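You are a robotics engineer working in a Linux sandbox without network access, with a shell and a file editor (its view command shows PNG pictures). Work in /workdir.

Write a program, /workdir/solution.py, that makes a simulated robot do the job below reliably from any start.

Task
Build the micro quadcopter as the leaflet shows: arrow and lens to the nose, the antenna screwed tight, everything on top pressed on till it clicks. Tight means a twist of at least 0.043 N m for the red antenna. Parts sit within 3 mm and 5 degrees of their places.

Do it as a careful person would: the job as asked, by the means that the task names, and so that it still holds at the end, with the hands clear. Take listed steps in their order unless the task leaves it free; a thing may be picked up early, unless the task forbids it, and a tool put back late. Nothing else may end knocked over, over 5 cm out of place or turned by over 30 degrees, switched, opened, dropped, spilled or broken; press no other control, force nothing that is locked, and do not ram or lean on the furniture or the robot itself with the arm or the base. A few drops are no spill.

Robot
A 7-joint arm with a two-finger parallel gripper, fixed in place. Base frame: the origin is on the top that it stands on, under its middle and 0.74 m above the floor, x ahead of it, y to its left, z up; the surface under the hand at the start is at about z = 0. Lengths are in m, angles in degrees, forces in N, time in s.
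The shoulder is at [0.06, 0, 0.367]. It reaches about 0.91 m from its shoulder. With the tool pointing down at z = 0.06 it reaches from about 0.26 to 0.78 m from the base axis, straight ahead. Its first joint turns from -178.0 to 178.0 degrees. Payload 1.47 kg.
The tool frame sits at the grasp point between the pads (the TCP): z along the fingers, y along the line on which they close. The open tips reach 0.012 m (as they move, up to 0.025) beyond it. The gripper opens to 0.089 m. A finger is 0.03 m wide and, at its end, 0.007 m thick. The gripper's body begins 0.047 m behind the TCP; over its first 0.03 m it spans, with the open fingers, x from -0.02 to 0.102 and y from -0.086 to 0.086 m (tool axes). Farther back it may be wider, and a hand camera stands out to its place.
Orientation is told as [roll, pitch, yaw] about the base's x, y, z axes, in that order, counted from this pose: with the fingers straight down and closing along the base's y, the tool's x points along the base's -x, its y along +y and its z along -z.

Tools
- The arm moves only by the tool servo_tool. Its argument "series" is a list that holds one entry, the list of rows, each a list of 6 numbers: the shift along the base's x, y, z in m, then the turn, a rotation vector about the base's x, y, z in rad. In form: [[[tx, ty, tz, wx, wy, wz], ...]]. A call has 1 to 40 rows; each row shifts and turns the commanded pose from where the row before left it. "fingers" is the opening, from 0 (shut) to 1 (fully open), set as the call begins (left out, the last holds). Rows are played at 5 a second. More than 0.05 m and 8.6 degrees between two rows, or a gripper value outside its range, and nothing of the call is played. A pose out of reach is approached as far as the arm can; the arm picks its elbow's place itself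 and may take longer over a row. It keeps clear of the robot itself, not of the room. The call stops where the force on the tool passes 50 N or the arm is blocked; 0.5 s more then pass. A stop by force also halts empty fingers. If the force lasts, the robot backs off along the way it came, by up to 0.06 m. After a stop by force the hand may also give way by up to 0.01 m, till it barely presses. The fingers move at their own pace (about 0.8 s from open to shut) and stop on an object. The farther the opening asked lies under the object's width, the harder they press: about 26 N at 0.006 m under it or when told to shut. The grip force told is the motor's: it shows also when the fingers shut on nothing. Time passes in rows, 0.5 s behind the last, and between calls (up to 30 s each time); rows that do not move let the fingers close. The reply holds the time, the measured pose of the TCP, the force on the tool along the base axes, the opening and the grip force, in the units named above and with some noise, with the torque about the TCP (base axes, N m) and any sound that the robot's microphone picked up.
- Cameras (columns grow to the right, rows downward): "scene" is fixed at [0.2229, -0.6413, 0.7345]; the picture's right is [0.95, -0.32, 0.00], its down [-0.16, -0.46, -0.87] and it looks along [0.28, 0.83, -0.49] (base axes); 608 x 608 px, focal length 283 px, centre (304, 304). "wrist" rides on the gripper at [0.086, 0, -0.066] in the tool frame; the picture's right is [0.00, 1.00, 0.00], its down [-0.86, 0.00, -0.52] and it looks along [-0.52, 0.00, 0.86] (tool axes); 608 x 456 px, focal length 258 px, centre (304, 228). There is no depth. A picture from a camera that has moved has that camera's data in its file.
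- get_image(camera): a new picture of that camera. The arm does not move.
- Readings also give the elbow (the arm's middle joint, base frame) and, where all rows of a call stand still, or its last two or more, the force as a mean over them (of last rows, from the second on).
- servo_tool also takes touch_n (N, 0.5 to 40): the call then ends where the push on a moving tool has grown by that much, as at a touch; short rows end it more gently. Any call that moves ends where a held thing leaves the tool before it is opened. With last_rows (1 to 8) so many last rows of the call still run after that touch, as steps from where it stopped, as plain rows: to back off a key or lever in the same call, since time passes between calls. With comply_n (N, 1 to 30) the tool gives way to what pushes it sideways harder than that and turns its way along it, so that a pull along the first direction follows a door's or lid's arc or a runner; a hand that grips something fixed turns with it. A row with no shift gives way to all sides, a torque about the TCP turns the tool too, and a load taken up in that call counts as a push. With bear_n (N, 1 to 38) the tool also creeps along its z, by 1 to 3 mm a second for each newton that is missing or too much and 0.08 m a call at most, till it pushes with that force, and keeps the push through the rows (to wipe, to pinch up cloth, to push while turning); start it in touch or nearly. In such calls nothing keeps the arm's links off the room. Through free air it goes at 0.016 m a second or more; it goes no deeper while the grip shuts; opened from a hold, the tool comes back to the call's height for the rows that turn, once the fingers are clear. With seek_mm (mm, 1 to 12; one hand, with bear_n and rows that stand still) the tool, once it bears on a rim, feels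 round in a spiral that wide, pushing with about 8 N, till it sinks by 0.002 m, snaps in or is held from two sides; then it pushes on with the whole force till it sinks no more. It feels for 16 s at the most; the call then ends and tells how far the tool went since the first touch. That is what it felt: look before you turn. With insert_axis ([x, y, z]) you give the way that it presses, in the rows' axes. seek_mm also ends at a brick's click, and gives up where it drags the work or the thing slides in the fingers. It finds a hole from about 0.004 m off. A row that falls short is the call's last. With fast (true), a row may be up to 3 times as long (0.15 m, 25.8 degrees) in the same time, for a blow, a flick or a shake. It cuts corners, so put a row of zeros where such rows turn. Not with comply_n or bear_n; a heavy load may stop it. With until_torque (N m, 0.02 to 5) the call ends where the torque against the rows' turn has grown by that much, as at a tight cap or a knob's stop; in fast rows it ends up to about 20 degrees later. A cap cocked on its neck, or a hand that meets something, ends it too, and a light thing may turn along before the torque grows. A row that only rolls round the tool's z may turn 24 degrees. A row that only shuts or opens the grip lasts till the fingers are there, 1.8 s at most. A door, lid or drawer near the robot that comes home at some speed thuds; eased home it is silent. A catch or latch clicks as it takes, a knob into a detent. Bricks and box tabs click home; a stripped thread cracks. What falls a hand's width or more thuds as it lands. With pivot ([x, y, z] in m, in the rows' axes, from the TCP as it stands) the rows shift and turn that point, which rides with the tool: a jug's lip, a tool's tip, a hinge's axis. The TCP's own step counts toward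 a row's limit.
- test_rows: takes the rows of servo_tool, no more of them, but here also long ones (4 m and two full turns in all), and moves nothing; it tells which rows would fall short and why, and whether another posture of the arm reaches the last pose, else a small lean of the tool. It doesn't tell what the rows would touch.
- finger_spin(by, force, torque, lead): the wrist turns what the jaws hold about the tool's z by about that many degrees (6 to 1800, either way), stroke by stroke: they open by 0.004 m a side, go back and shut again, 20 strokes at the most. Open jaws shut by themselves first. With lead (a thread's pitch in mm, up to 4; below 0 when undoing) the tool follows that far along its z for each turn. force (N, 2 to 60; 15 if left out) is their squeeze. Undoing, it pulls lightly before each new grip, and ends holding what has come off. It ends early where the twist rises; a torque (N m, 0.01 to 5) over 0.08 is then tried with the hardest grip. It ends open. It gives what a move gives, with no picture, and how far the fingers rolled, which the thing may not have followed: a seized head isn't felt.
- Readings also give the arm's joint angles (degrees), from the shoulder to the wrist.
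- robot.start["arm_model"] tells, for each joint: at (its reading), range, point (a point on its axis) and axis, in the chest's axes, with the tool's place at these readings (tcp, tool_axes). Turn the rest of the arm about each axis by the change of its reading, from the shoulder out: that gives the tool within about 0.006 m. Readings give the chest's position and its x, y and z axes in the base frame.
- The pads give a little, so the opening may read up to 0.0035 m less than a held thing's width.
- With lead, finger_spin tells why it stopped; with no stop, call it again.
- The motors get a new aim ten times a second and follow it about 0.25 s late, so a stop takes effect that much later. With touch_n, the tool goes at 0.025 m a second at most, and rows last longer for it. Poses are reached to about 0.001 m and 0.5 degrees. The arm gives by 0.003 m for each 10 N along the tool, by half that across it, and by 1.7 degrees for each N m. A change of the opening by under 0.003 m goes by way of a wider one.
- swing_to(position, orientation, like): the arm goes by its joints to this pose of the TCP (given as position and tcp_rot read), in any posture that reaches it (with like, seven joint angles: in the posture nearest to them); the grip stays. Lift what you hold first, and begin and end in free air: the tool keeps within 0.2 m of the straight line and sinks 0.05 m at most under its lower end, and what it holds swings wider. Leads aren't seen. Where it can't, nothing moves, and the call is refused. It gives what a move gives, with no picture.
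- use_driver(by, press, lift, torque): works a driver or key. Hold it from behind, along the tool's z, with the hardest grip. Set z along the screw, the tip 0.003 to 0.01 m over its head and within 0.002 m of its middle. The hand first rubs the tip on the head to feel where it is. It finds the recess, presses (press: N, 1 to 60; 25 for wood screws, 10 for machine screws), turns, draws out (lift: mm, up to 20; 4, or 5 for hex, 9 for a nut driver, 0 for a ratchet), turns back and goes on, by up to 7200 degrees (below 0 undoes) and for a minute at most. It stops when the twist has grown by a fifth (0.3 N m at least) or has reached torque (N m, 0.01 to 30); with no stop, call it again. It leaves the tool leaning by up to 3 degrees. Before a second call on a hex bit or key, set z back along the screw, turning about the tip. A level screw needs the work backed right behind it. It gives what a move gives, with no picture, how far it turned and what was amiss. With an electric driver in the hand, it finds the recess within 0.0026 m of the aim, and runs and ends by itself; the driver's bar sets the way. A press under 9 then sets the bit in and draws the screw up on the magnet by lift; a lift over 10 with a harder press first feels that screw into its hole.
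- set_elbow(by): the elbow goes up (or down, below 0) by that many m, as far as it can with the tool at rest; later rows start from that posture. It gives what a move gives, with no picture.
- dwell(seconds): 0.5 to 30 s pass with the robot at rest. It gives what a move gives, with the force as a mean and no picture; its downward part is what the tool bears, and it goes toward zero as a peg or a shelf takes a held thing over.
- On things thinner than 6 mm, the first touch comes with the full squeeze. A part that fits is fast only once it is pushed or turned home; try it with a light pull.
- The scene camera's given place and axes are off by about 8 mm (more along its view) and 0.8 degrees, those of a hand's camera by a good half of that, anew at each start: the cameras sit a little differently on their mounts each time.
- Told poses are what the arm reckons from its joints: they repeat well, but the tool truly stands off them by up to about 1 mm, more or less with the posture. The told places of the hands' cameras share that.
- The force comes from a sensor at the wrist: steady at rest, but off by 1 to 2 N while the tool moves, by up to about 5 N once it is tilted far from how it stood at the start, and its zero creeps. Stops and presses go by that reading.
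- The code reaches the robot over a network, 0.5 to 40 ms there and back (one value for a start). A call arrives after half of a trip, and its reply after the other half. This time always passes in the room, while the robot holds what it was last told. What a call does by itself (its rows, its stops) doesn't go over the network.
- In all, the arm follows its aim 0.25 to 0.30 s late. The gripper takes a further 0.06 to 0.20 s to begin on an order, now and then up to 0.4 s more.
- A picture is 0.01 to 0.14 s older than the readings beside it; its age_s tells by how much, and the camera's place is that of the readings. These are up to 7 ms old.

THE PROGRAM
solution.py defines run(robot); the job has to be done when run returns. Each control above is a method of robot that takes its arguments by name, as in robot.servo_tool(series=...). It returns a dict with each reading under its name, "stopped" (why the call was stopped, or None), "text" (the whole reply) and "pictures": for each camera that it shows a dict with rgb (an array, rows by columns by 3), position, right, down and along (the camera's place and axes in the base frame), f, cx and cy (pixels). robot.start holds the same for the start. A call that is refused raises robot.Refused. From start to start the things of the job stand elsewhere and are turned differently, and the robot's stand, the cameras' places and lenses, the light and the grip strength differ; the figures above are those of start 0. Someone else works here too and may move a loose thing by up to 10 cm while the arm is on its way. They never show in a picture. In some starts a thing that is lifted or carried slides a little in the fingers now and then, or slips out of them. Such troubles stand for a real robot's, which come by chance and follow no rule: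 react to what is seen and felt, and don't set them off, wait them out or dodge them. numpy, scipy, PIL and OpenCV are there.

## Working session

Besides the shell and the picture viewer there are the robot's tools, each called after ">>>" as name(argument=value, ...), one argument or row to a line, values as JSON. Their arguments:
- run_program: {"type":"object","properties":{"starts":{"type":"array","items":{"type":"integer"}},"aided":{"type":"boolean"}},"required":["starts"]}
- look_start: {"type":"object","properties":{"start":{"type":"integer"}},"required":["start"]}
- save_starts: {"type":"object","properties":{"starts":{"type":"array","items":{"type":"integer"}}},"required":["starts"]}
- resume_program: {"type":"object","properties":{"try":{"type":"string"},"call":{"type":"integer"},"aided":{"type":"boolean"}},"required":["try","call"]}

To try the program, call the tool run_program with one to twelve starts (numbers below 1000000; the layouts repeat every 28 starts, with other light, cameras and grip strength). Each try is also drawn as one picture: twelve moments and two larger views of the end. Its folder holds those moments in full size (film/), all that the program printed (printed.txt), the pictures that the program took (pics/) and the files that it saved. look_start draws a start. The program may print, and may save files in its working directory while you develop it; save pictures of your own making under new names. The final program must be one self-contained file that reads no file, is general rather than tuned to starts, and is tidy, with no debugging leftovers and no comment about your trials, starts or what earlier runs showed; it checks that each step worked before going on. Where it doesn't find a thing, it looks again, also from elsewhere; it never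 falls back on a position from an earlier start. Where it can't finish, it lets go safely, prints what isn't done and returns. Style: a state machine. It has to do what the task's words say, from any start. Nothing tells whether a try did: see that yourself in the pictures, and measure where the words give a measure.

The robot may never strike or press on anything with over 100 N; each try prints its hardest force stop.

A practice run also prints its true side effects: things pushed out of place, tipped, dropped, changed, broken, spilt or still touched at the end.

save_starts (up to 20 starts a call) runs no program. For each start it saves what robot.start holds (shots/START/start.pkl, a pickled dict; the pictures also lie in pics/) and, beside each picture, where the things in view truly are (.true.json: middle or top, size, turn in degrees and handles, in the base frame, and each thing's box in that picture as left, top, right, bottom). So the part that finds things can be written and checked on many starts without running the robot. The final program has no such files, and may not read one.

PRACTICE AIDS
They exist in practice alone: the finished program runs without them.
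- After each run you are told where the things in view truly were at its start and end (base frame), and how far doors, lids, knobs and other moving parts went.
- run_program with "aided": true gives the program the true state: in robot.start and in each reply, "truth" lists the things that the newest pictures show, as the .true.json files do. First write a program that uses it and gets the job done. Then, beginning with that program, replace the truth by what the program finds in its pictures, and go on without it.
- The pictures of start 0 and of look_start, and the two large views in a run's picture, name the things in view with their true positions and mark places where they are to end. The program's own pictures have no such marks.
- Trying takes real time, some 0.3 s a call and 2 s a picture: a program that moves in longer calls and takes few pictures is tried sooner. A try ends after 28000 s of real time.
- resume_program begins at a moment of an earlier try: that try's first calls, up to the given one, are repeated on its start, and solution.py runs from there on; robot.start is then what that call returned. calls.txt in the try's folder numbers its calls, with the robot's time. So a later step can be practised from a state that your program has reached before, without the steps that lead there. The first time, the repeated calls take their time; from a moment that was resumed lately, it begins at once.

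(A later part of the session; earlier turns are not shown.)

```bash
cd /workdir && cat src/c_*.py src/d_*.py
```

```text
# -------------------------------------------------------------------------------------------- hand

FULL_OPENING = 0.0889
FINGERS_DOWN = pose(np.diag([-1., 1, -1]))


def splay(opening):
    """The angle (rad) by which the links that carry the fingers stand outward."""
    return np.arcsin((opening / 2 - .009) / .055)


def fingertip(opening):
    """How far the fingertips reach beyond the TCP."""
    return .055 * np.cos(splay(opening)) - .03004


def finger_solids(opening):
    """Both fingers, each as its rib, its pad and the two pieces behind."""
    pad, tip = opening / MM / 2, fingertip(opening) / MM
    sections = [(15, pad, pad + 7, tip), (15, pad, pad + 8, tip - 38), (17, pad + 2, pad + 33, tip - 56),
                (19, 12, 72, -100)]
    slices = [box(-x, x, inner, outer, z - .1, z) for x, inner, outer, z in sections]
    solids = [box(-7.5, 7.5, pad + 1, pad + 14, tip - 46, tip - 7), *map(np.vstack, zip(slices, slices[1:]))]
    return [side for solid in solids for side in mirrored(solid, Y)]


@lru_cache(maxsize=None)
def hand_model(opening_mm):
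    """The hand as a shape in the tool's frame, and points along its edges."""
    camera = prism([(39, -60), (96, -60), (111, -80), (111, -128), (39, -128)], -51, 51)[:, [0, 2, 1]]
    link = prism([(-8, 0), (8, 0), (26, 47), (23, 53.5), (0, 62.5), (-8, 56)], -11, 11)[:, [2, 0, 1]]
    link = transform(turn(X, -np.degrees(splay(opening_mm * MM))), link) + (0, 35, -91)
    knuckle = box(-21, 21, 45, 79 + opening_mm / 8, -100, min(opening_mm / 2 - 80, -45))
    shape = Shape(painted('black', *finger_solids(opening_mm * MM), *mirrored(link, Y), *mirrored(knuckle, Y),
                          camera, box(-43, 43, -64, 64, -170, -72)))
    place, *_, solid = shape.edges
    return shape, np.vstack([shape.corners, place[solid < 4][::2], place[solid >= 4][::12]])


def hand(opening):
    return hand_model(round(opening / MM))


# ------------------------------------------------------------------------------------------ vision

class View:
    """One wrist picture, with its colours evened out. Its camera stands at tool @ mount."""

    def __init__(self, picture, tool, opening, mount, gains=1):
        self.tool, self.opening, self.mount = tool, opening, mount
        self.focal, self.centre = picture['f'], np.array([picture['cx'], picture['cy']])
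        rgb = picture['rgb'] * np.float32(gains)
        self.rgb = rgb * np.float32(125 / np.median(rgb[:len(rgb) * 2 // 3:4, ::4].max(-1)))

    @property
    def camera(self):
        return self.tool @ self.mount

    def pixels(self, local):
        return self.centre + self.focal * local[..., :2] / np.maximum(local[..., 2:], .01)

    def project(self, points):
        return self.pixels(transform(inverse(self.camera), points))

    def rays(self, pixels):
        local = np.concatenate([(pixels - self.centre) / self.focal, np.ones_like(pixels[..., :1])], -1)
        return unit(local @ self.camera[:3, :3].T)

    def sample(self, pixels, image=None, method=cv2.INTER_LINEAR):
        image = self.rgb if image is None else image
        at = (pixels - .5).astype(np.float32).reshape(-1, pixels.shape[-2], 2)
        values = [cv2.remap(image, at[k:k + 30000], None, method) for k in range(0, len(at), 30000)]
        return np.concatenate(values).reshape(pixels.shape[:-1] + image.shape[2:])

    @cached_property
    def free(self):
        """1 where the picture shows the room, 0 where it may show the hand."""
        mask = np.zeros(self.rgb.shape[:2], np.uint8)
        mask[3:int(self.centre[1] + .62 * self.focal), 3:-3] = 1
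        for solid in finger_solids(self.opening):
            corners = self.pixels(transform(inverse(self.mount), solid * MM))
            cv2.fillConvexPoly(mask, cv2.convexHull(corners.astype(np.int32)), 0)
        return cv2.erode(mask, np.ones((5, 5))).astype(np.float32)

    def shows(self, points):
        return self.sample(self.project(points), self.free) > .5


@dataclass
class Sight:
    """A view of a body, with the bodies that may hide it. The body's pose is sought in the given frame."""
    view: View
    hiding: list = field(default_factory=list)
    in_hand: bool = False
    frame: np.ndarray = field(default_factory=pose)

    @property
    def camera(self):
        return inverse(self.frame) @ self.view.camera

    def features(self, shape, poses, exact):
        """The outline and the patches of the shape at each pose, and the poses from the camera."""
        local = inverse(self.camera) @ poses
        eyes = origin(inverse(local))
        if not exact:
            return *shape.sketch(eyes), local
        count = 500 if shape.radius > .05 else 220
        return shape.outline(eyes[0], count)[None], shape.patches(eyes[0], 150)[None], local

    def seen(self, points, exact):
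        """Which of these points (camera frame) nothing known stands in front of."""
        pixels = self.view.pixels(points)
        seen = self.view.sample(pixels, self.view.free) > .5
        if self.in_hand:
            between_fingers = abs(transform(self.view.mount, points)[..., 1]) < self.view.opening / 2 + 2.5 * MM
            seen |= between_fingers & (abs(pixels - self.view.centre) < self.view.centre - 4).all(-1)
        for shape, at in self.hiding if exact else []:
            camera = inverse(at) @ self.camera
            rays = points[0] @ camera[:3, :3].T
            near = norm(np.cross(unit(rays), shape.middle - origin(camera)), axis=1) < shape.radius
            if near.any():
                seen[0, near] &= shape.cast(origin(camera), rays[near])[1] > .995
        return seen

    def match(self, outline, local, reach, exact):
        """Looks across each model edge for the picture's edge, up to reach pixels either way.

        Returns the points in the camera frame, the gradient of their pixel offsets, the offsets
        found, the strength of each edge (0 to 1) and which points are in sight.
        """
        view = self.view
        points = transform(local, outline[..., :3])
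        across = unit((outline[..., 3:6] @ np.swapaxes(local[:, :3, :3], 1, 2))[..., :2])
        step = max(reach / 6, .5 if exact else .75)
        gap = max(1, round(1.5 / step))
        half = int(np.ceil(reach / step))
        offsets = np.arange(-half - gap, half + gap + 1) * step
        lines = view.pixels(points)[..., None, :] + offsets[:, None] * across[..., None, :]
        if exact:
            along = across[..., None, ::-1] * (1, -1)
            rgb = sum(view.sample(lines + k * along, method=cv2.INTER_CUBIC) for k in (-1, 0, 1)) / 3
        else:
            rgb = view.sample(lines)
        inside = outline[..., 6:7].astype(int)
        own = likeness(rgb, inside)
        before, after = own[..., :-2 * gap], own[..., 2 * gap:]
        alike = outline[..., 7:8] == inside
        colour = np.where(alike, .8 * np.minimum(before, after), before * (1 - .7 * after))
        pale = (inside == COLOURS.index('white')) | (inside == COLOURS.index('shaded'))
        colour = np.where(pale, .3 + .7 * np.maximum(colour, .6 * before), colour)
        span = max(1, round(.9 / step))
        change = np.roll(rgb, -span, -2) - np.roll(rgb, span, -2)
        change = np.sqrt(np.einsum('...i,...i', change, change))[..., gap:-gap]
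        offsets = offsets[gap:-gap]
        strength = colour * change / (change + 14) * 1.25
        best = (strength * np.exp(-.5 * (offsets / reach) ** 2)).argmax(-1)[..., None]
        for _ in range(2 if exact else 0):
            best = np.clip(best, 1, 2 * half - 1)
            best = best - 1 + np.take_along_axis(change, best + [-1, 0, 1], -1).argmax(-1)[..., None]
        best = np.clip(best, 1, 2 * half - 1)
        a, b, c = np.moveaxis(np.take_along_axis(change, best + [-1, 0, 1], -1), -1, 0)
        found = offsets[best[..., 0]] + step * np.clip((c - a) / np.maximum(4 * b - 2 * a - 2 * c, 1e-3), -1, 1)
        slant = -(across * points[..., :2]).sum(-1, keepdims=True) / points[..., 2:]
        gradient = np.concatenate([across, slant], -1) * view.focal / points[..., 2:]
        strength = np.minimum(np.take_along_axis(strength, best, -1)[..., 0], 1)
        return points, gradient, found, strength, self.seen(points, exact)


# How far a fit may stray from its guess: along x, y, z (m) and about them (rad).
LOOSE = (.02, .02, .02, 1, 1, 1)
FLAT = (.02, .02, 1e-5, 1e-4, 1e-4, 1)
LEVEL = (.02, .02, .01, .02, .02, 1)
STILL = (.0006, .0006, .0006, .02, .012, .1)
SLIDING = (.0006, .0006, .005, .02, .012, .1)
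SWINGING = (.0006, .0006, .005, .02, .5, .3)


def robust_step(jacobian, offsets, weights, reach, drift, sigma):
    """The step that best explains the edge offsets, given the drift so far from a prior guess."""
    stiffness, step = 1 / np.square(sigma), np.zeros_like(drift)
    for spread in (reach, reach / 2, reach / 4):
        residual = offsets - np.einsum('nki,ni->nk', jacobian, step)
        weighted = np.swapaxes(jacobian * (weights / (1 + (residual / spread) ** 2))[..., None], 1, 2)
        step = np.linalg.solve(weighted @ jacobian + np.diag(stiffness),
                               weighted @ offsets[..., None] - (stiffness * drift)[..., None])[..., 0]
    return step


def pose_jacobian(camera, points, gradient, pivots):
    gradient = gradient @ camera[:3, :3].T
    return np.concatenate([gradient, np.cross(transform(camera, points) - pivots[:, None], gradient)], -1)


def refine(shape, sights, poses, reaches, sigma=LOOSE, exact=False):
    """Draws each of the poses toward the edges in the pictures; an exact fit takes a single pose."""
    start = poses = poses @ shift(shape.middle)
    for reach in reaches:
        rows = []
        for sight in sights:
            outline, _, local = sight.features(shape, poses @ shift(-shape.middle), exact)
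            points, gradient, found, strength, seen = sight.match(outline, local, reach, exact)
            weights = strength * seen * 150 / max(outline.shape[1], 1) / reach
            rows.append((pose_jacobian(sight.camera, points, gradient, origin(poses)), found, weights))
        rows = [np.concatenate(column, 1) for column in zip(*rows)]
        poses = advance(poses, robust_step(*rows, reach, difference(start, poses), sigma))
    return poses @ shift(-shape.middle)


def agreement(shape, sights, poses, exact=False):
    """How well the pictures bear out each pose, from 0 to 1."""
    total, weight = 0, 1e-6
    for sight in sights:
        outline, patches, local = sight.features(shape, poses, exact)
        _, _, found, strength, seen = sight.match(outline, local, 2, exact)
        edges = (strength * np.exp(-.5 * (found / (.8 if exact else 1.1)) ** 2) * seen).sum(1)
        points = transform(local, patches[..., :3])
        shown = sight.seen(points, exact)
        colours = likeness(sight.view.sample(sight.view.pixels(points)), patches[..., 3].astype(int))
        share = seen.mean(1)
        total += share * (.6 * edges / (seen.sum(1) + 1) + .4 * (colours * shown).sum(1) / (shown.sum(1) + 1))
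        weight += share
    return total / np.maximum(weight, .5)


def polish(shape, sights, start, sigma=LOOSE, reaches=(2.5, 1.5, 1.5)):
    fitted = refine(shape, sights, start[None], reaches, sigma, exact=True)
    return fitted[0], agreement(shape, sights, fitted, exact=True)[0]


def best_fit(fits):
    return max(fits, key=lambda fit: fit[1])


def locate(shape, sight, guess, sigma):
    """The best fit of a body that may stand a few cm beside the guess, with its score."""
    offsets = np.linspace(-.032, .032, 9)
    poses = refine(shape, [sight], shift(grid(offsets, offsets, [0])) @ guess, (8, 6, 4, 3, 2), sigma)
    poses = distinct(poses, agreement(shape, [sight], poses), 4)
    return best_fit(polish(shape, [sight], p, sigma) for p in poses)


def calibrate(shape, sights, start):
    """Fits the camera's mount together with the pose of a body that lies flat; returns both.

    The first rounds go by where each picture alone puts the body, the later ones by the edges.
    """
    mount = told = sights[0].view.mount
    body, alone = start, [locate(shape, sight, start, LEVEL) for sight in sights]
    alone = [(inverse(sight.camera) @ fitted, score) for sight, (fitted, score) in zip(sights, alone)]
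    for reach in (40, 20, 10, 4, 3, 2, 1.5, 1.5):
        rows = []
        for sight, (fitted, score) in zip(sights, alone):
            outline, _, local = sight.features(shape, body[None], True)
            points, gradient, found, strength, seen = sight.match(outline, local, reach, True)
            if reach > 5:
                found = (gradient * (transform(fitted, outline[..., :3]) - points)).sum(-1)
                strength = ramp(score, .3, .6)
            of_body = pose_jacobian(sight.camera, points, gradient, origin(body)[None])
            of_mount = -pose_jacobian(mount, points, gradient, origin(mount)[None])
            rows.append((np.concatenate([of_body, of_mount], -1), found, strength * seen / reach))
        rows = [np.concatenate(column, 1) for column in zip(*rows)]
        drift = np.r_[difference(start, body), difference(told, mount)][None]
        step = robust_step(*rows, reach, drift, FLAT + (.005,) * 3 + (.01,) * 3)[0]
        body, mount = advance(body, step[:6]), advance(mount, step[6:])
        for sight in sights:
            sight.view.mount = mount
    return body, mount


def colour_centre(colour, sights, guess, radius):
    """The point near guess on which the pictures centre a patch of this colour."""
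    point = guess
    disc = grid(*[np.linspace(-1, 1, 41)] * 2)
    disc = disc[norm(disc, axis=1) < 1]
    for _ in range(3):
        stiffness = np.diag([1e-3, 1e-3, .05])
        pull = stiffness @ guess
        for sight in sights:
            view, local = sight.view, transform(inverse(sight.camera), point[None])[0]
            pixels = view.pixels(local) + disc * radius * view.focal / max(local[2], .05)
            weights = likeness(view.sample(pixels), COLOURS.index(colour)) ** 2
            weights *= view.sample(pixels, view.free)
            if weights.mean() > .005:
                ray = unit(sight.camera[:3, :3] @ np.r_[weights @ pixels / weights.sum() - view.centre, view.focal])
                across = np.eye(3) - np.outer(ray, ray)
                stiffness, pull = stiffness + across, pull + across @ origin(sight.camera)
        point = np.linalg.solve(stiffness, pull)
    return point


def blending(shape, colour, sights, fitted):
    """How much of what lies just around a fitted body has the body's own colour."""
    total, count = 0, 1
    for sight in sights:
        outline, _, local = sight.features(shape, fitted[None], True)
        outward = (outline[0, :, 3:6] * (outline[0, :, :3] - shape.middle)).sum(1)
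        rim = outline[:, (outline[0, :, 7] == NOTHING) & (outward > .4 * outward.max(initial=0))]
        points = transform(local, rim[..., :3] + 3 * MM * rim[..., 3:6])
        if points.size:
            seen = sight.seen(points, True)
            alike = likeness(sight.view.sample(sight.view.pixels(points)), COLOURS.index(colour))
            total += (ramp(alike, .6, 1) * seen).sum()
            count += seen.sum()
    return total / count


def distinct(poses, scores, count, degrees=12):
    """The best of the poses, leaving out those that repeat a better one."""
    kept = []
    for k in np.argsort(-scores):
        twins = (np.einsum('nij,ij->n', poses[kept, :3, :3], poses[k, :3, :3]) > 1 + 2 * np.cos(np.radians(degrees)))
        if not (twins & (norm(origin(poses[kept]) - origin(poses[k]), axis=1) < 3 * MM)).any():
            kept.append(k)
        if len(kept) == count:
            break
    return poses[kept]


def turns_about_middle(shape, group):
    return shift(shape.middle) @ pose(Rotation.create_group(group).as_matrix()) @ shift(-shape.middle)


def read_label(shape, sights, fits):
    """Tells the half turns of a labelled box apart, by how its label stands out from the blank end of that face."""
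    label = shape.patch('label')
    if not len(label):
        return fits
    blank = label[label[:, 1] > MM - label[:, 1].min()] * (1, -1, 1)

    def evidence(at):
        total = weight = 0
        for sight in sights:
            view, local = sight.view, inverse(sight.camera) @ at
            facing = max(unit(origin(inverse(local)) - label.mean(0))[2], 0)
            inside, beside = (likeness(view.sample(view.pixels(transform(local, points))), COLOURS.index('label'))
                              for points in (label, blank))
            total, weight = total + facing ** 2 * (inside.mean() - beside.mean() - .3), weight + facing ** 2
        return total / max(weight, .5)

    return [(at, score + .3 * evidence(at)) for p, score in fits for at in p @ turns_about_middle(shape, 'D2')]


def search(kind, sights, guess, likely, implausible):
    """Finds a part in any attitude near guess, or at one of the likely poses. Returns (pose, score) pairs."""
    shape, patch = kind.shape, kind.shape.patch(kind.colour)
    centre = patch.mean(0)
    point = colour_centre(kind.colour, sights, guess, norm(patch - centre, axis=1).max() + 6 * MM)
    tilts = np.array([align(Z, up) for up in [Z, -Z, *directions(36)]])
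    poses = shift(point) @ (tilts[:, None] @ turn(Z, kind.spins)).reshape(-1, 4, 4) @ shift(-centre)
    scale = np.mean([s.view.focal / norm(origin(s.camera) - point) for s in sights])
    far = float(np.clip(.25 * shape.radius * scale, 4, 12))

    def narrow(poses, reaches, count, sigma=LOOSE):
        poses = refine(shape, sights, poses, reaches, sigma)
        return distinct(poses, agreement(shape, sights, poses) - implausible(poses), count)

    likely = narrow(likely, (far * .6, 4, 3, 2), 2, FLAT)
    poses = narrow(poses, (far, far * .7, 4), 30)
    poses = narrow(poses, (far * .6, 4, 3, 2), 6)
    twins = poses[0] @ turns_about_middle(shape, 'O')
    poses = narrow(np.concatenate([poses, twins]), (far * .6, 4, 3, 2), 4)
    fits = [polish(shape, sights, p) for p in [*poses, *likely]]
    return [(p, score - implausible(p[None])[0]) for p, score in fits]


def fit_in_hand(shape, view, hold):
    """Fits a held body, which may have slid down and swung about the pads. Returns its hold and a score."""
    closing = view.tool[:3, 1]
    level = shift(origin(view.tool)) @ turn(Z, np.degrees(np.arctan2(-closing[0], closing[1])))
    sights, guess = [Sight(view, in_hand=True, frame=level)], inverse(level) @ view.tool @ hold
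    middle = shift(shape.middle)
    pivot = origin(guess @ middle)
    fits = [polish(shape, sights, guess, STILL, (4, 3, 2, 1.5))]
    for sigma, swings in ((SLIDING, [0]), (SWINGING, [-25, 0, 25])):
        moves = shift(pivot - np.outer([0, .003, .007, .012], Z))[:, None] @ turn(Y, swings) @ shift(-pivot)
        poses = refine(shape, sights, moves.reshape(-1, 4, 4) @ guess, (10, 7, 5, 3), sigma)
        fits += [polish(shape, sights, p, sigma) for p in distinct(poses, agreement(shape, sights, poses), 2, 5)]

    def merit(fit):
        moved, turned = apart(guess @ middle, fit[0] @ middle)
        return fit[1] - .04 * ramp(moved, .001, .002) - .14 * ramp(turned, 1, 10)

    fitted, score = max(fits, key=merit)
    return inverse(view.tool) @ level @ fitted, score
```

```bash
cd /workdir && cat src/e_*.py src/f_*.py
```

```text
# --------------------------------------------------------------------------------------------- arm

def tool_pose(reading):
    rotation = Rotation.from_euler('xyz', reading['tcp_rot'], degrees=True)
    return pose(rotation.as_matrix(), reading['position']) @ FINGERS_DOWN


def camera_pose(picture):
    rotation = Rotation.from_matrix(np.transpose([picture['right'], picture['down'], picture['along']]))
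    return pose(rotation.as_matrix(), picture['position'])


class Kinematics:
    """The arm's geometry, for many postures at once."""
    # The joint ranges that keep off the stops, and off the stretched elbow and wrist: at rest, and in passing.
    EASY = np.array([[-165, 165], [-100, 105], [-60, 60], [31, 170], [-130, 130], [7, 165], [-160, 160]])
    PASSING = np.array([[-170, 170], [-105, 110], [-60, 60], [28, 174], [-140, 140], [3, 170], [-172, 172]])

    def __init__(self, start):
        model, chest = start['arm_model'], pose(np.transpose(start['chest axes']), start['chest position'])
        self.joints, self.tool = np.array(model['at']), tool_pose(start)
        self.points, self.axes = transform(chest, model['point']), unit(model['axis'] @ chest[:3, :3].T)

    def forward(self, joints):
        """The tool's pose, and a point on each joint's axis with that axis."""
        moved, points, axes = pose(position=np.zeros((len(joints), 3))), [], []
        for point, axis, angles in zip(self.points, self.axes, (joints - self.joints).T):
            points.append(transform(moved, point[None])[:, 0])
            axes.append(moved[:, :3, :3] @ axis)
            moved = moved @ shift(point) @ turn(axis, angles) @ shift(-point)
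        return moved @ self.tool, np.stack(points, 1), np.stack(axes, 1)

    def solve(self, tools, limits=EASY):
        """Joint angles for each tool pose, with the elbow up, and whether they reach it within the limits."""
        wrists = origin(tools) - .2 * tools[:, :3, 2] - self.points[0]
        joints = np.tile([0., 10, 0, 100, 0, 70, 0], (len(tools), 1))
        joints[:, 0] = np.degrees(np.arctan2(wrists[:, 1], wrists[:, 0]))
        twist = inverse(self.forward(joints)[0]) @ tools
        joints[:, 6] = np.degrees(np.arctan2(twist[:, 1, 0] - twist[:, 0, 1], twist[:, 0, 0] + twist[:, 1, 1]))
        for _ in range(16):
            reached, points, axes = self.forward(joints)
            error = difference(reached, tools) * (1, 1, 1, .3, .3, .3)
            jacobian = np.concatenate([np.cross(axes, origin(reached)[:, None] - points), .3 * axes], -1)
            damped = np.swapaxes(jacobian, 1, 2) @ jacobian + 1e-4 * np.eye(6)
            step = np.degrees(jacobian @ np.linalg.solve(damped, error[..., None]))[..., 0]
            joints += step / np.maximum(abs(step).max(1, keepdims=True) / 25, 1)
        joints[:, 6] = (joints[:, 6] + 180) % 360 - 180
        inside = ((joints > limits[:, 0]) & (joints < limits[:, 1])).all(1)
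        return joints, inside & (norm(error, axis=1) < MM)


class Arm:
    """The robot's controls in terms of poses."""

    def __init__(self, robot):
        self.robot, self.reading, self.kinematics = robot, robot.start, Kinematics(robot.start)
        self.mount = self.told_mount = inverse(self.tool) @ camera_pose(robot.start['pictures']['wrist'])
        self.gains = 1
        self.aim = self.tool    # where the rows so far have led: the measured pose without its scatter
        self.snaps = 0          # how many catches were heard taking hold
        self.pops = []          # where the tool was each time that one was heard letting go

    @property
    def tool(self):
        return tool_pose(self.reading)

    @property
    def opening(self):
        return float(np.clip(self.reading['grip_width'], 0, FULL_OPENING))

    @property
    def force(self):
        return np.array(self.reading['force'])

    @property
    def contortion(self):
        """By how many degrees a joint has drifted from the posture that the plans reckon with."""
        return abs(self.reading['joint angles'] - self.kinematics.solve(self.tool[None])[0][0]).max()

    def listen(self, reply):
        sounds = str(reply.get('heard'))
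        self.snaps += sounds.count('snap')
        self.pops += [origin(self.tool)] * sounds.count('pop')
        return reply

    def look(self):
        picture = self.listen(self.robot.get_image(camera='wrist'))['pictures']['wrist']
        tool = pose((camera_pose(picture) @ inverse(self.told_mount))[:3, :3], origin(self.tool))
        return View(picture, tool, self.opening, self.mount, self.gains)

    def balance_white(self, frame):
        """Sets the gains that give the board around the frame its usual colour."""
        self.gains = 1
        view = self.look()
        points = transform(frame, grid(np.linspace(-.25, .25, 40), np.linspace(-.11, .11, 20), [-.008]))
        rgb = view.sample(view.project(points))[view.shows(points)] + 1
        self.gains = np.array([.85, 1, 1]) / np.median(rgb / rgb[:, 1:2], axis=0)

    @staticmethod
    def rows(poses, stride=.04):
        """The rows that lead through these poses."""
        steps = difference(poses[:-1], poses[1:])
        counts = np.maximum(norm(steps[:, :3], axis=1) / stride, np.degrees(norm(steps[:, 3:], axis=1)) / 8)
        counts = counts.astype(int) + 1
        return np.repeat(steps / counts[:, None], counts, axis=0)

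    def objection(self, poses):
        """What the robot itself has against a way that begins at the tool and leads through these poses."""
        rows = difference(np.array([self.aim, *poses[:-1]]), np.array(poses))
        return self.robot.test_rows(series=[rows.tolist()]).get('would fall short')

    def play(self, rows, **options):
        """Returns why the rows were stopped, or None."""
        for first in range(0, len(rows), 40):
            self.reading = self.robot.servo_tool(series=[rows[first:first + 40].tolist()], **options)
            if self.listen(self.reading)['stopped']:
                self.aim = self.tool
                return self.reading['stopped']
        return None

    def follow(self, poses, stride=.04, **options):
        """Moves freely through the poses. Returns why that was stopped, or None."""
        stopped = self.play(self.rows(np.array([self.aim, *poses]), stride), **options)
        if not stopped:
            off, turned = apart(poses[-1], self.tool)
            drift = difference(poses[-1], self.tool) * (.3 if off < .003 and turned < 2 else 1)
            self.aim = advance(poses[-1], drift)
        return stopped

    def urge(self, offset):
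        """Shifts the aim by one short step, against something that may hold the tool back."""
        self.aim = shift(offset) @ self.aim
        self.play(np.r_[offset, 0, 0, 0][None])

    def set_opening(self, opening):
        self.play(np.zeros((1, 6)), fingers=float(np.clip(opening / FULL_OPENING, 0, 1)))

    def raise_elbow(self):
        with suppress(self.robot.Refused):
            self.reading = self.listen(self.robot.set_elbow(by=.3))
            self.aim = self.tool

    def swing(self, tool):
        joints = self.kinematics.solve(tool[None])[0][0]
        angles = Rotation.from_matrix((tool @ FINGERS_DOWN)[:3, :3]).as_euler('xyz', degrees=True)
        self.reading = self.listen(self.robot.swing_to(position=origin(tool).tolist(), orientation=angles.tolist(),
                                                       like=joints.tolist()))
        self.aim = self.tool

    def spin(self, degrees, **options):
        """Returns why the turning was stopped, or None."""
        self.reading = self.listen(self.robot.finger_spin(by=degrees, **options))
        self.aim = self.tool
        return self.reading['stopped']


# ------------------------------------------------------------------------------------------- parts

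MATCH = .4


class Pinch:
    """The ways to close the fingers along an axis on one point of a part (mm), the tips up to depth past it.

    On their way in, the fingers keep the gap spare from the part. Where that is below 0, they may graze it.
    """

    def __init__(self, axes, point, width, depth, cost=0., spare=1.):
        self.width, self.spare = width * MM, spare * MM
        side, sink = grid([0, -6, 6, -10, 10, -12.5, 12.5], np.unique([2, depth / 2 + 1, depth])).T
        pads = shift(np.c_[side * MM, 0 * side, sink * MM - fingertip(self.width)])
        aims = [shift(np.multiply(point, MM)) @ align(Y, axis) @ turn(Y, np.arange(0, 360, 10)) for axis in axes]
        self.tools = (np.concatenate(aims)[:, None] @ pads).reshape(-1, 4, 4)
        self.costs = np.resize(cost + .8 * (side / 12) ** 2 + .2 * (depth - sink), len(self.tools))


def level_axes(step):
    return turn(Z, np.arange(0, 360, step))[:, :3, 0]


class Joint(Enum):
    """How a part is held on the build."""
    PINS = auto()
    CATCH = auto()
    THREAD = auto()


@dataclass(eq=False)
class Kind:
    name: str
    shape: Shape
    colour: str       # the colour to look for
    pinches: list
    rests: list       # its own directions that may point up while it lies flat
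    spins: range      # turns about its own z to try in a search
    symmetry: int     # how many turns about its own z leave it the same
    lead: float       # how far above its seat it first meets the build
    balance: float    # the height of its centre of mass
    joint: Joint = Joint.CATCH
    push: float = 22  # the most that it is pushed with while held (N); with 0 it is let go, then pressed on
    rim: float = 0    # the radius of its rim, if it is a ring
    nips: tuple = ()  # pinches that are only good for drawing it out of a corner

    @property
    def alike(self):
        return turn(Z, np.arange(self.symmetry) * 360 / self.symmetry)

    def in_doubt(self, fits):
        """Whether the best of the fits is weak, or has a close rival in another attitude."""
        (best, top), rivals = fits[0], fits[1:]
        return top < MATCH + .1 or any(score > top - .06 and apart(best @ self.alike, rival)[1].min() > 25
                                       for rival, score in rivals)


def controller_kind():
    pinches = [Pinch(level_axes(90), (0, 0, 4), 32.6, 2.5),
               *[Pinch([X, -X], (0, y, 4), 32.6, 2.5, cost=1) for y in (-9, 9)],
               *[Pinch([Y, -Y], (x, 0, 4), 32.6, 2.5, cost=1) for x in (-9, 9)]]
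    return Kind('flight controller', Shape(controller_shape()), 'circuit', pinches, rests=[Z, -Z],
                spins=range(0, 90, 30), symmetry=1, lead=.0096, balance=.0062, joint=Joint.PINS, push=10)


def camera_kind():
    pinches = [Pinch([X, -X], (0, 0, 12), 18.6, 5),
               Pinch([Y, -Y], (0, -5, 12.3), 26.5, 5, cost=1),
               Pinch([Z, -Z], (0, 0, 9.6), 19.2, 5, cost=1)]
    return Kind('camera', Shape(camera_shape()), 'blue', pinches, rests=[Z, -Z, X, -X, -Y],
                spins=range(0, 90, 30), symmetry=1, lead=.005, balance=.0098)


def cover_kind():
    pinches = [Pinch([X, -X], (0, 0, 15), 38.4, 8),
               Pinch([Y, -Y], (0, 0, 20.5), 62.8, 6, cost=1),
               *[Pinch([X, -X], (0, y, 16), 38.4, 2, cost=1.5) for y in (-14, 14)]]
    return Kind('cover', Shape(cover_shape()), 'yellow', pinches, rests=[Z, -Z, X, -X],
                spins=range(0, 180, 30), symmetry=2, lead=.013, balance=.015)


def battery_kind():
    pinches = [Pinch([X, -X], (0, 0, 13), 16.6, 5),
               Pinch([Y, -Y], (0, 0, 11), 57.2, 5, cost=.7),
               Pinch([Z, -Z], (0, 0, 9.6), 19.2, 5, cost=1)]
    return Kind('battery', Shape(battery_shape()), 'purple', pinches, rests=[Z, -Z, X, -X],
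                spins=range(0, 180, 30), symmetry=1, lead=.006, balance=.0096, push=0)


def antenna_kind():
    return Kind('antenna', Shape(antenna_shape()), 'red', [Pinch(level_axes(15), (0, 0, 50), 17.4, 7)], rests=[Z],
                spins=range(1), symmetry=24, lead=.007, balance=.04, joint=Joint.THREAD)


def duct_kind():
    return Kind('duct', Shape(duct_shape()), 'shaded', [Pinch(level_axes(15), (0, 0, 16), 58, 8)], rests=[Z, -Z],
                spins=range(0, 120, 30), symmetry=3, lead=.021, balance=.0095, rim=.028)


def propeller_kind(colour, sense):
    pinches = [Pinch([Y, -Y], (0, 0, 7.5), 11.4, 4),
               Pinch([Y, -Y], (0, 0, 3.5), 11.4, 2, cost=1),
               Pinch(level_axes(60)[[1, 2, 4, 5]], (0, 0, 8.8), 11.4, 2, cost=2.5, spare=.5),
               Pinch([X, -X], (0, 0, 3.6), 49.2, 4, cost=3),
               Pinch([Z, -Z], (0, 0, 6.2), 12.5, 3, cost=3),
               Pinch(level_axes(30)[[0, 1, 5, 6, 7, 11]], (0, 0, 8.8), 11.4, 4, cost=5.5, spare=-.8)]
    nips = [Pinch(level_axes(30), (0, 0, 10), 11.4, 3, cost=1)]
    for along, across, through in np.swapaxes(turn(Z, [0, 180]) @ turn(X, sense * BLADE_PITCH), 1, 2)[:, :3, :3]:
        nips += [Pinch([through, -through], 18 * along + 3.6 * Z, 1, 6),
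                 Pinch([across, -across], 19 * along + 3.6 * Z, 9.2, 5, cost=1),
                 Pinch([through, -through], 22 * along + 3.6 * Z, 1, 2, cost=2)]
    return Kind(f'{colour} propeller', Shape(propeller_shape(colour, sense)), colour, pinches, rests=[Z, -Z, Y, -Y],
                spins=range(0, 180, 30), symmetry=2, lead=.007, balance=.0055, nips=tuple(nips))


@lru_cache
def leaflet_steps():
    """The leaflet's steps in order: what goes on, and its seat on the frame (mm)."""
    duct, orange, green = duct_kind(), propeller_kind('orange', 1), propeller_kind('green', -1)
    steps = [(controller_kind(), (0, 0, 11)),
             (camera_kind(), (0, -46.5, 11)),
             (cover_kind(), (0, 0, 11)),
             (battery_kind(), (0, 0, 30.5)),
             (antenna_kind(), (0, 47, 16)),
             *[(duct, (x, y, 11)) for x, y in MOTORS],
             *[(orange if x * y > 0 else green, (x, y, 25.3)) for x, y in MOTORS]]
    return [Step(kind, shift(np.multiply(seat, MM))) for kind, seat in steps]


@dataclass(eq=False)
class Step:
    kind: Kind
    seat: np.ndarray

    @property
    def seats(self):
        return self.seat @ self.kind.alike


@dataclass(eq=False)
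class Item:
    """A part where it was last seen, with how well it matched and whether that was from near by."""
    kind: Kind
    pose: np.ndarray
    score: float = 1
    near: bool = True
    trouble: float = 0

    @property
    def centre(self):
        return origin(self.pose @ shift(self.kind.shape.middle))

    @property
    def cloud(self):
        return transform(self.pose, self.kind.shape.cloud)

    def encircles(self, other):
        return not other.kind.rim and norm(other.centre - self.centre) < self.kind.rim
```

```bash
cd /workdir && cat src/g_*.py
```

```text
# -------------------------------------------------------------------------------------------- room

BOARD_HALF, BOARD_TOP = np.array([.29, .14]), .018
NEST_HALF, NEST_TOP = np.array([.072, .069]), .026
LEAFLET_HALF, LEAFLET_HEIGHT = np.array([.21, .0965]), .265
ROBOT_BOXES = [((-.3, -.139, .066), (.146, .222, .104)), ((-.3, -.12, 0), (.11, .18, .1)),
               ((-.03, -.09, 0), (.15, .09, .45))]
CELL = .002
PLANE = grid(np.arange(-260, 260) * CELL, np.arange(-200, 130) * CELL, [0]).reshape(520, -1, 3)
STRIP = PLANE[90:-90, 165:225]


def find_board(views):
    """The frame's rough pose, from the blue board that it stands on. Its tail is put away from the robot."""
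    cell, cells = .006, np.arange(-150, 151)
    floor = grid(cells * cell, cells * cell, [BOARD_TOP]).reshape(len(cells), -1, 3)
    evidence = np.zeros(floor.shape[:2], np.float32)
    for view in views:
        rgb = cv2.GaussianBlur(view.rgb, (0, 0), 1)
        blueness = (rgb[..., 1:].mean(2) - rgb[..., 0]) / (rgb.mean(2) + 20)
        ahead = transform(inverse(view.camera), floor)[..., 2] > .05
        evidence += ahead * view.sample(view.project(floor), ramp(blueness, .04, .1) - ramp(-blueness, .12, .2) / 2)
    best, found = -np.inf, None
    for heading in turn(Z, np.arange(0, 180, 3)):
        local = abs(floor[90:-90, 90:-90] @ heading[:3, :3])[..., :2]
        beyond = (local - BOARD_HALF).max(-1)
        stencil = np.where(beyond < 0, 1. * (local.max(-1) > .06), -1. * (beyond < .03))
        response = cv2.filter2D(evidence, -1, stencil, borderType=cv2.BORDER_CONSTANT)
        if response.max() > best:
            best, found = response.max(), shift(floor.reshape(-1, 3)[response.argmax()]) @ heading
    facing = found[:3, 1] @ origin(found) > 0
    return found @ shift((NEST_TOP - BOARD_TOP) * Z) @ turn(Z, 0 if facing else 180)


class Room:
    """The jig, the leaflet, the build as far as it has come, and the parts that lie about."""

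    def __init__(self, frame):
        self.frame = self.jig = frame
        self.leaflet = frame @ shift((0, .27, -NEST_TOP))
        self.frame_shape = Shape(frame_shape())
        self.jig_shape = Shape(jig_shape())
        self.board_shape = Shape(painted('board', prism(grid([-1, 1], [-1, 1]) * BOARD_HALF, 0, BOARD_TOP) / MM))
        self.built, self.loose, self.dismissed = [], [], []

    def ground(self, points, widen=0.):
        """Distance from the table, the board and the floor of the nest."""
        local = transform(inverse(self.jig), points)
        slabs = [box_distance(local, (*(-half - widen), -1), (*(half + widen), top - NEST_TOP))
                 for half, top in ((BOARD_HALF, BOARD_TOP), (NEST_HALF, NEST_TOP))]
        return np.minimum.reduce([points[..., 2], *slabs])

    def ground_height(self, points):
        local = abs(transform(inverse(self.jig), points))[..., :2]
        return np.select([(local < NEST_HALF).all(-1), (local < BOARD_HALF).all(-1)], [NEST_TOP, BOARD_TOP], 0)

    def backdrop(self, points):
        """Distance from the leaflet and the wall behind it."""
        x, y, z = np.moveaxis(abs(transform(inverse(self.leaflet), points)), -1, 0)
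        slope = .94 * (y - LEAFLET_HALF[1] * (1 - z / LEAFLET_HEIGHT))
        leaflet = np.maximum(np.maximum(x - LEAFLET_HALF[0], z - LEAFLET_HEIGHT), slope) - .004
        return np.minimum(leaflet, .32 - transform(inverse(self.jig), points)[..., 1])

    def furniture(self, points):
        """Distance from the backdrop and the robot's own stand."""
        return np.minimum.reduce([self.backdrop(points), *[box_distance(points, *box) for box in ROBOT_BOXES]])

    def clearance(self, points):
        return np.minimum(self.ground(points, 1.5 * MM), self.furniture(points))

    def bodies(self, but=None):
        """The frame and the parts, seated or loose, as (shape, pose)."""
        parts = [(item.kind.shape, item.pose) for item in self.built + self.loose if item is not but]
        return [(self.frame_shape, self.frame), *parts]

    def screens(self, point, but=None):
        """The bodies that may hide what lies at this point."""
        near = [(shape, at) for shape, at in self.bodies(but) if norm(origin(at) - point) < .12]
        return near if self.ground_height(point) else near + [(self.board_shape, self.jig @ shift(-NEST_TOP * Z))]

    def build(self):
        """The frame and the seated parts, as (shape, pose)."""
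        return self.bodies()[:1 + len(self.built)]

    def move_frame(self, frame):
        for item in self.built:
            item.pose = frame @ inverse(self.frame) @ item.pose
        self.frame = frame

    def strays(self):
        """The loose parts that lie on the build, or in a ring."""
        return [item for item in self.loose
                if self.on_build(item.centre) or any(ring.encircles(item) for ring in self.loose)]

    def hindrance(self, blocked):
        """The nearest part that can be taken away from beside this one, or None.

        Of the seated parts only an empty duct comes off without disturbing the rest.
        """
        movable = [item for item in self.loose if item is not blocked]
        if blocked in self.strays():
            movable += [ring for ring in self.built if ring.kind.rim and not any(map(ring.encircles, self.built))]
        tree = KDTree(blocked.cloud)
        gaps = {item: tree.query(item.cloud)[0].min() + .02 * item.trouble for item in movable}
        return min((item for item in gaps if gaps[item] < .05), key=gaps.get, default=None)

    def obstacles(self, but=None):
        """Points on everything small. A row: place, and the gap to keep from it."""
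        gaps = [MM, MM] + [MM if item in self.built else 2 * MM if item.near else 6 * MM
                           for item in self.built + self.loose if item is not but]
        return np.vstack([np.c_[transform(at, shape.cloud), np.full(len(shape.cloud), gap)]
                          for (shape, at), gap in zip([(self.jig_shape, self.jig)] + self.bodies(but), gaps)])

    def perch(self, turned=0):
        """A pose of the tool high over the frame, its camera's side turned from pointing away from the robot."""
        centre = origin(self.frame)
        return shift([*centre[:2], .34]) @ turn(Z, azimuth(centre) + 180 + turned) @ FINGERS_DOWN

    def in_sight(self, eye, point):
        return self.furniture(np.linspace(eye, point, 30)[:-1]).min() > -.004

    def find_frame(self, view):
        """Fits the frame near where it is thought to be; returns how well it matched."""
        self.frame, score = locate(self.frame_shape, Sight(view), self.frame, FLAT)
        self.jig = self.frame
        return score

    def fit_frame(self, near, wide):
        """Fits the frame, either way round, and the camera's mount. Returns the mount and the worst near match."""
        sights = [Sight(view) for view in near + wide if view.shows(origin(self.frame)[None])[0]]
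        self.jig, mount = calibrate(self.frame_shape, sights, self.frame)
        for view in near + wide:
            view.mount = mount
        fits = [(frame, min(agreement(self.frame_shape, [Sight(view)], frame[None], True)[0] for view in near))
                for frame in self.jig @ turn(Z, [0, 180])]
        self.frame, score = best_fit(fits)
        return mount, score

    def follow_frame(self, views):
        """Moves the frame to where the pictures show it, if it has shifted. Returns whether they show it."""
        shape, sights = self.frame_shape, [Sight(view, self.build()[1:]) for view in views]
        offsets = np.linspace(-.024, .024, 7)
        poses = shift(grid(offsets, offsets, [0]))[:, None] @ self.frame @ turn(Z, np.arange(-20, 21, 10))
        poses = refine(shape, sights, poses.reshape(-1, 4, 4), (8, 6, 4, 3, 2), LEVEL)
        poses = distinct(poses, agreement(shape, sights, poses), 4, 3)
        frame, score = best_fit(polish(shape, sights, p) for p in poses)
        unmoved = agreement(shape, sights, self.frame[None], True)[0]
        if score > max(unmoved + .08, MATCH - .1):
            self.move_frame(frame)
            return True
        return unmoved > MATCH / 2

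    def find_leaflet(self, views):
        """Fits the leaflet's face by the paper along its foot and its sides."""
        def border(inset):
            x, up = LEAFLET_HALF[0] - inset, np.linspace(.05, .6, 20)
            face = np.vstack([grid(np.linspace(-x, x, 60), [inset / LEAFLET_HEIGHT]), grid([-x, x], up)])
            return np.c_[face[:, 0], LEAFLET_HALF[1] * (face[:, 1] - 1), LEAFLET_HEIGHT * face[:, 1]]

        papers = [likeness(view.rgb, COLOURS.index('white')) for view in views]
        self.leaflet = self.jig @ shift((0, .27, -NEST_TOP))
        for size, inset in ((.012, .01), (.003, .005)):
            trials = size * grid(np.arange(-12, 13), np.arange(-4, 5), [0])
            poses = (self.leaflet @ shift(trials)[:, None] @ turn(Z, np.arange(-4, 5) * size * 200)).reshape(-1, 4, 4)
            score = 0
            for view, paper in zip(views, papers):
                inner, outer = (view.project(transform(poses, border(side * inset))) for side in (1, -1))
                shown = view.sample(inner, view.free) * view.sample(outer, view.free)
                score += (shown * (view.sample(inner, paper) - view.sample(outer, paper))).sum(1)
            self.leaflet = poses[score.argmax()]

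    def blobs(self, kind, view):
        """Yields the points of a plane over the ground, with how far each is amid a patch of the kind's colour."""
        patch = kind.shape.patch(kind.colour)
        size = np.clip(.75 * np.sqrt(patch[:, :2].var(0).sum()), .006, .016) / CELL
        floor = transform(self.jig, PLANE)
        floor[..., 2] = self.ground_height(floor)
        for height in {.01, max(.01, patch[:, 2].mean().round(2))}:
            pixels = view.project(floor + height * Z)
            colour = likeness(view.sample(pixels), COLOURS.index(kind.colour)) ** 2 * view.sample(pixels, view.free)
            _, labels, boxes, _ = cv2.connectedComponentsWithStats(np.uint8(colour > .3))
            broad = (boxes[:, 2:4].max(1) * CELL > 2.6 * kind.shape.radius + .01)[labels] & (labels > 0)
            colour *= np.where(cv2.dilate(np.uint8(broad), np.ones((7, 7))), .15, 1)
            amid, around = (cv2.GaussianBlur(colour, (0, 0), blur) for blur in (size, 2.5 * size))
            yield floor + height * Z, amid - around

    def rings(self, kind, view):
        """Yields the points of planes, with how far each is the centre of a bright rim like the kind's.

        The planes are those of a rim over the table, over the board, and leaning on each edge of the board.
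        """
        off_rim = norm(grid(*[np.arange(-20, 21) * CELL] * 2), axis=1).reshape(41, 41) - kind.rim
        sharp, soft = (np.exp(-.5 * (off_rim / width) ** 2) for width in (.002, .007))
        ridges = ramp(cv2.morphologyEx(view.rgb.mean(2), cv2.MORPH_TOPHAT, np.ones((7, 7))), 4, 25)
        ridges = cv2.GaussianBlur(ridges * likeness(view.rgb, COLOURS.index(kind.colour)) * view.free, (0, 0), .8)
        board = self.jig @ shift((BOARD_TOP - NEST_TOP) * Z)
        slopes = [(board @ turn(Z, 90 * side) @ shift(-BOARD_HALF[1 - side % 2] * Y) @ turn(X, 27), STRIP)
                  for side in range(4)]
        for base, plane in [(board @ shift(-BOARD_TOP * Z), PLANE), (board, PLANE), *slopes]:
            points = transform(base, plane + kind.shape.corners[:, 2].max() * Z)
            flat = view.sample(view.project(points), ridges)
            yield points, 3 * (cv2.filter2D(flat, -1, sharp / sharp.sum() - soft / soft.sum()) - .1)

    def spots(self, kind, views):
        """Places where a picture may show a part of this kind, the likeliest first."""
        found = []
        for view in views:
            for points, strength in chain(self.rings(kind, view) if kind.rim else (), self.blobs(kind, view)):
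                strength *= np.where(self.on_build(points), .3, 1)
                strength *= ramp(view.camera[2, 3] / norm(points - origin(view.camera), axis=-1), .45, .7)
                peaks = (strength >= cv2.dilate(strength, np.ones((11, 11)))) & (strength > .015)
                found += [spot for spot in zip(strength[peaks], points[peaks])
                          if self.in_sight(origin(view.camera), spot[1])]
        return [point for _, point in sorted(found, key=lambda spot: -spot[0])]

    def on_build(self, points):
        return (abs((points - origin(self.frame)) @ self.frame[:3, :2]) < (.085, .08)).all(-1)

    def implausible(self, shape, poses):
        """A penalty for poses that sink into the ground or float above it; on the build a part may lie higher."""
        gap = self.ground(transform(poses, shape.cloud[::3])).min(-1)
        off = np.where(self.on_build(origin(poses @ shift(shape.middle))), -gap, abs(gap))
        return .15 * ramp(off, .001, .005) + .3 * ramp(-gap, .006, .02)

    def unfounded(self, shape, at):
        """A penalty for a pose over the build that is a seated part's, sinks into the build or rests on nothing."""
        cloud, centre = transform(at, shape.cloud), origin(at @ shift(shape.middle))
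        if not self.on_build(centre):
            return 0
        if any(item.kind.shape is shape and norm(item.centre - centre) < .008 for item in self.built):
            return 1
        solid = [(self.jig_shape, self.jig)] + self.build()
        gaps = np.min([self.ground(cloud)] + [body.distance(transform(inverse(p), cloud)) for body, p in solid], 0)
        return .25 * max(ramp(gaps.min(), .002, .005), ramp((gaps < -MM).mean(), .02, .06))

    def laid_flat(self, kind, rough):
        """The pose in which the part would lie flat on the ground, if rough is near one."""
        ups = np.array(kind.rests) @ rough[:3, :3].T
        up, centre = ups[ups[:, 2].argmax()], origin(rough @ shift(kind.shape.middle))
        flat = shift(centre) @ align(up, Z) @ shift(-centre) @ rough
        points = transform(flat, kind.shape.corners)
        gap = (points[:, 2] - self.ground_height(points)).min()
        return shift(-gap * Z) @ flat if angle_between(up, Z) < 13 and abs(gap) < .006 else None

    def settle(self, kind, sights, fit):
        """Lays a fitted part flat unless that matches the pictures clearly worse."""
        flat = self.laid_flat(kind, fit[0])
        if flat is not None:
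            flat, score = polish(kind.shape, sights, flat, FLAT)
            if score > fit[1] - .04:
                return flat, score
        return fit

    def sights(self, views, point, but=None):
        """The views that show this point, the nearest first."""
        views = [v for v in views if v.shows(point[None])[0] and self.in_sight(origin(v.camera), point)]
        return [Sight(v, self.screens(point, but)) for v in sorted(views, key=lambda v: norm(origin(v.camera) - point))]

    def lying_at(self, kind, point):
        """The poses in which a part may lie flat on the ground under point."""
        spins = turn(Z, np.arange(0, 360 / kind.symmetry, 30))
        poses = np.concatenate([spins @ align(rest, Z) for rest in kind.rests]) @ shift(-kind.shape.middle)
        heights = self.ground_height(point) - transform(poses, kind.shape.corners)[..., 2].min(1)
        return shift(point * (1, 1, 0) + np.outer(heights, Z)) @ poses

    def identify(self, kind, sights, point, earlier=()):
        """How a part of this kind may lie near point, perhaps as it did earlier: (pose, score), the best first."""
        if not sights:
            return [(shift(point), 0)]
        likely = np.array([*self.lying_at(kind, point), *earlier])
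        fits = search(kind, sights, point, likely, partial(self.implausible, kind.shape))
        top = max(score for _, score in fits)
        fits = [self.settle(kind, sights, fit) if fit[1] > max(top - .15, .2) else fit for fit in fits]
        fits = read_label(kind.shape, sights, [(p, score - self.unfounded(kind.shape, p)) for p, score in fits])
        fits.sort(key=lambda fit: -fit[1])
        penalty = .35 * blending(kind.shape, kind.colour, sights, fits[0][0])
        return [(fitted, score - penalty) for fitted, score in fits]

    def doubt(self, item):
        """A penalty for a part seen from afar: in an odd attitude, in the furniture, or where there was none."""
        upright = (np.array(item.kind.rests) @ item.pose[:3, :3].T)[:, 2].max()
        mistakes = sum(other.kind is item.kind and norm(other.centre - item.centre) < .03 for other in self.dismissed)
        return .15 * ((upright < .75) + mistakes) + (self.furniture(item.centre[None])[0] < -.004)

    def discover(self, kind, count, views):
        """Adds parts of this kind that the views show to the loose ones, until count are known."""
        apart_by = max(kind.shape.radius * .9, .02)
        known = [item.centre for item in self.loose if item.kind is kind]
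        missing, found = count - len(known), []
        known += [item.centre for item in self.built if item.kind is kind]
        tried, limit = list(known), len(known) + len(self.dismissed) + 2 * count + 6
        for point in self.spots(kind, views) if missing > 0 else []:
            sights = self.sights(views, point)[:2]
            if not sights or any(norm((point - other)[:2]) < apart_by for other in tried):
                continue
            item = Item(kind, *self.identify(kind, sights, point)[0], near=False)
            item.score -= self.doubt(item)
            tried.append(point)
            if item.score > MATCH - .1 and all(norm(item.centre - other) > apart_by / 2 for other in known):
                found.append(item)
                known.append(item.centre)
                tried.append(item.centre)
            if sum(item.score > MATCH + .1 for item in found) >= missing or len(tried) > limit + len(found):
                break
        self.loose += sorted(found, key=lambda item: -item.score)[:max(missing, 0)]

    def dismiss(self, item):
        self.loose.remove(item)
        self.dismissed.append(item)

    def refresh(self, views, target):
        """Measures the parts around target anew, and drops those that are gone."""
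        for item in [i for i in self.loose if i is not target and norm(i.centre - target.centre) < .12]:
            sights = self.sights(views, item.centre, item)
            if len(sights) < 2:
                continue
            fit = self.settle(item.kind, sights, polish(item.kind.shape, sights, item.pose, reaches=(4, 2.5, 1.5)))
            if fit[1] < MATCH + .15:
                fit = self.identify(item.kind, sights, item.centre, [item.pose])[0]
            if fit[1] > MATCH - .1:
                (item.pose, item.score), item.near = fit, True
            else:
                self.loose.remove(item)

    def confirm(self, item, view, earlier):
        """Whether the part is where it was measured, as far as a last picture shows. That adds to the measurement."""
        shape, hiding = item.kind.shape, self.screens(item.centre, but=item)
        sights = [Sight(v, hiding) for v in (view, *earlier)]
        if sights[0].seen(transform(inverse(view.camera), item.cloud)[None], True).mean() < .4:
            return True
        fitted, score = polish(shape, sights[:1], item.pose, (.001, .001, .0005, .01, .01, .03))
        if score < MATCH - .1 or apart(fitted @ shift(shape.middle), item.pose @ shift(shape.middle))[0] > .003:
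            return False
        item.pose = self.settle(item.kind, sights, polish(shape, sights, item.pose))[0]
        return True

    def on_seat(self, item, views, clicked):
        """Whether the pictures show the part at its pose, which is its seat. A click makes up for a poor sight."""
        sights = [Sight(view, hiding=self.bodies(but=item)) for view in views]
        fitted, score = polish(item.kind.shape, sights, item.pose, (.0005, .0005, .003, .02, .02, .05), (4, 3, 2, 1.5))
        off, turned = apart(fitted, item.pose)
        return score > MATCH - .15 * clicked and off < (.004 if clicked else .002) and turned < 5 + 3 * clicked
```

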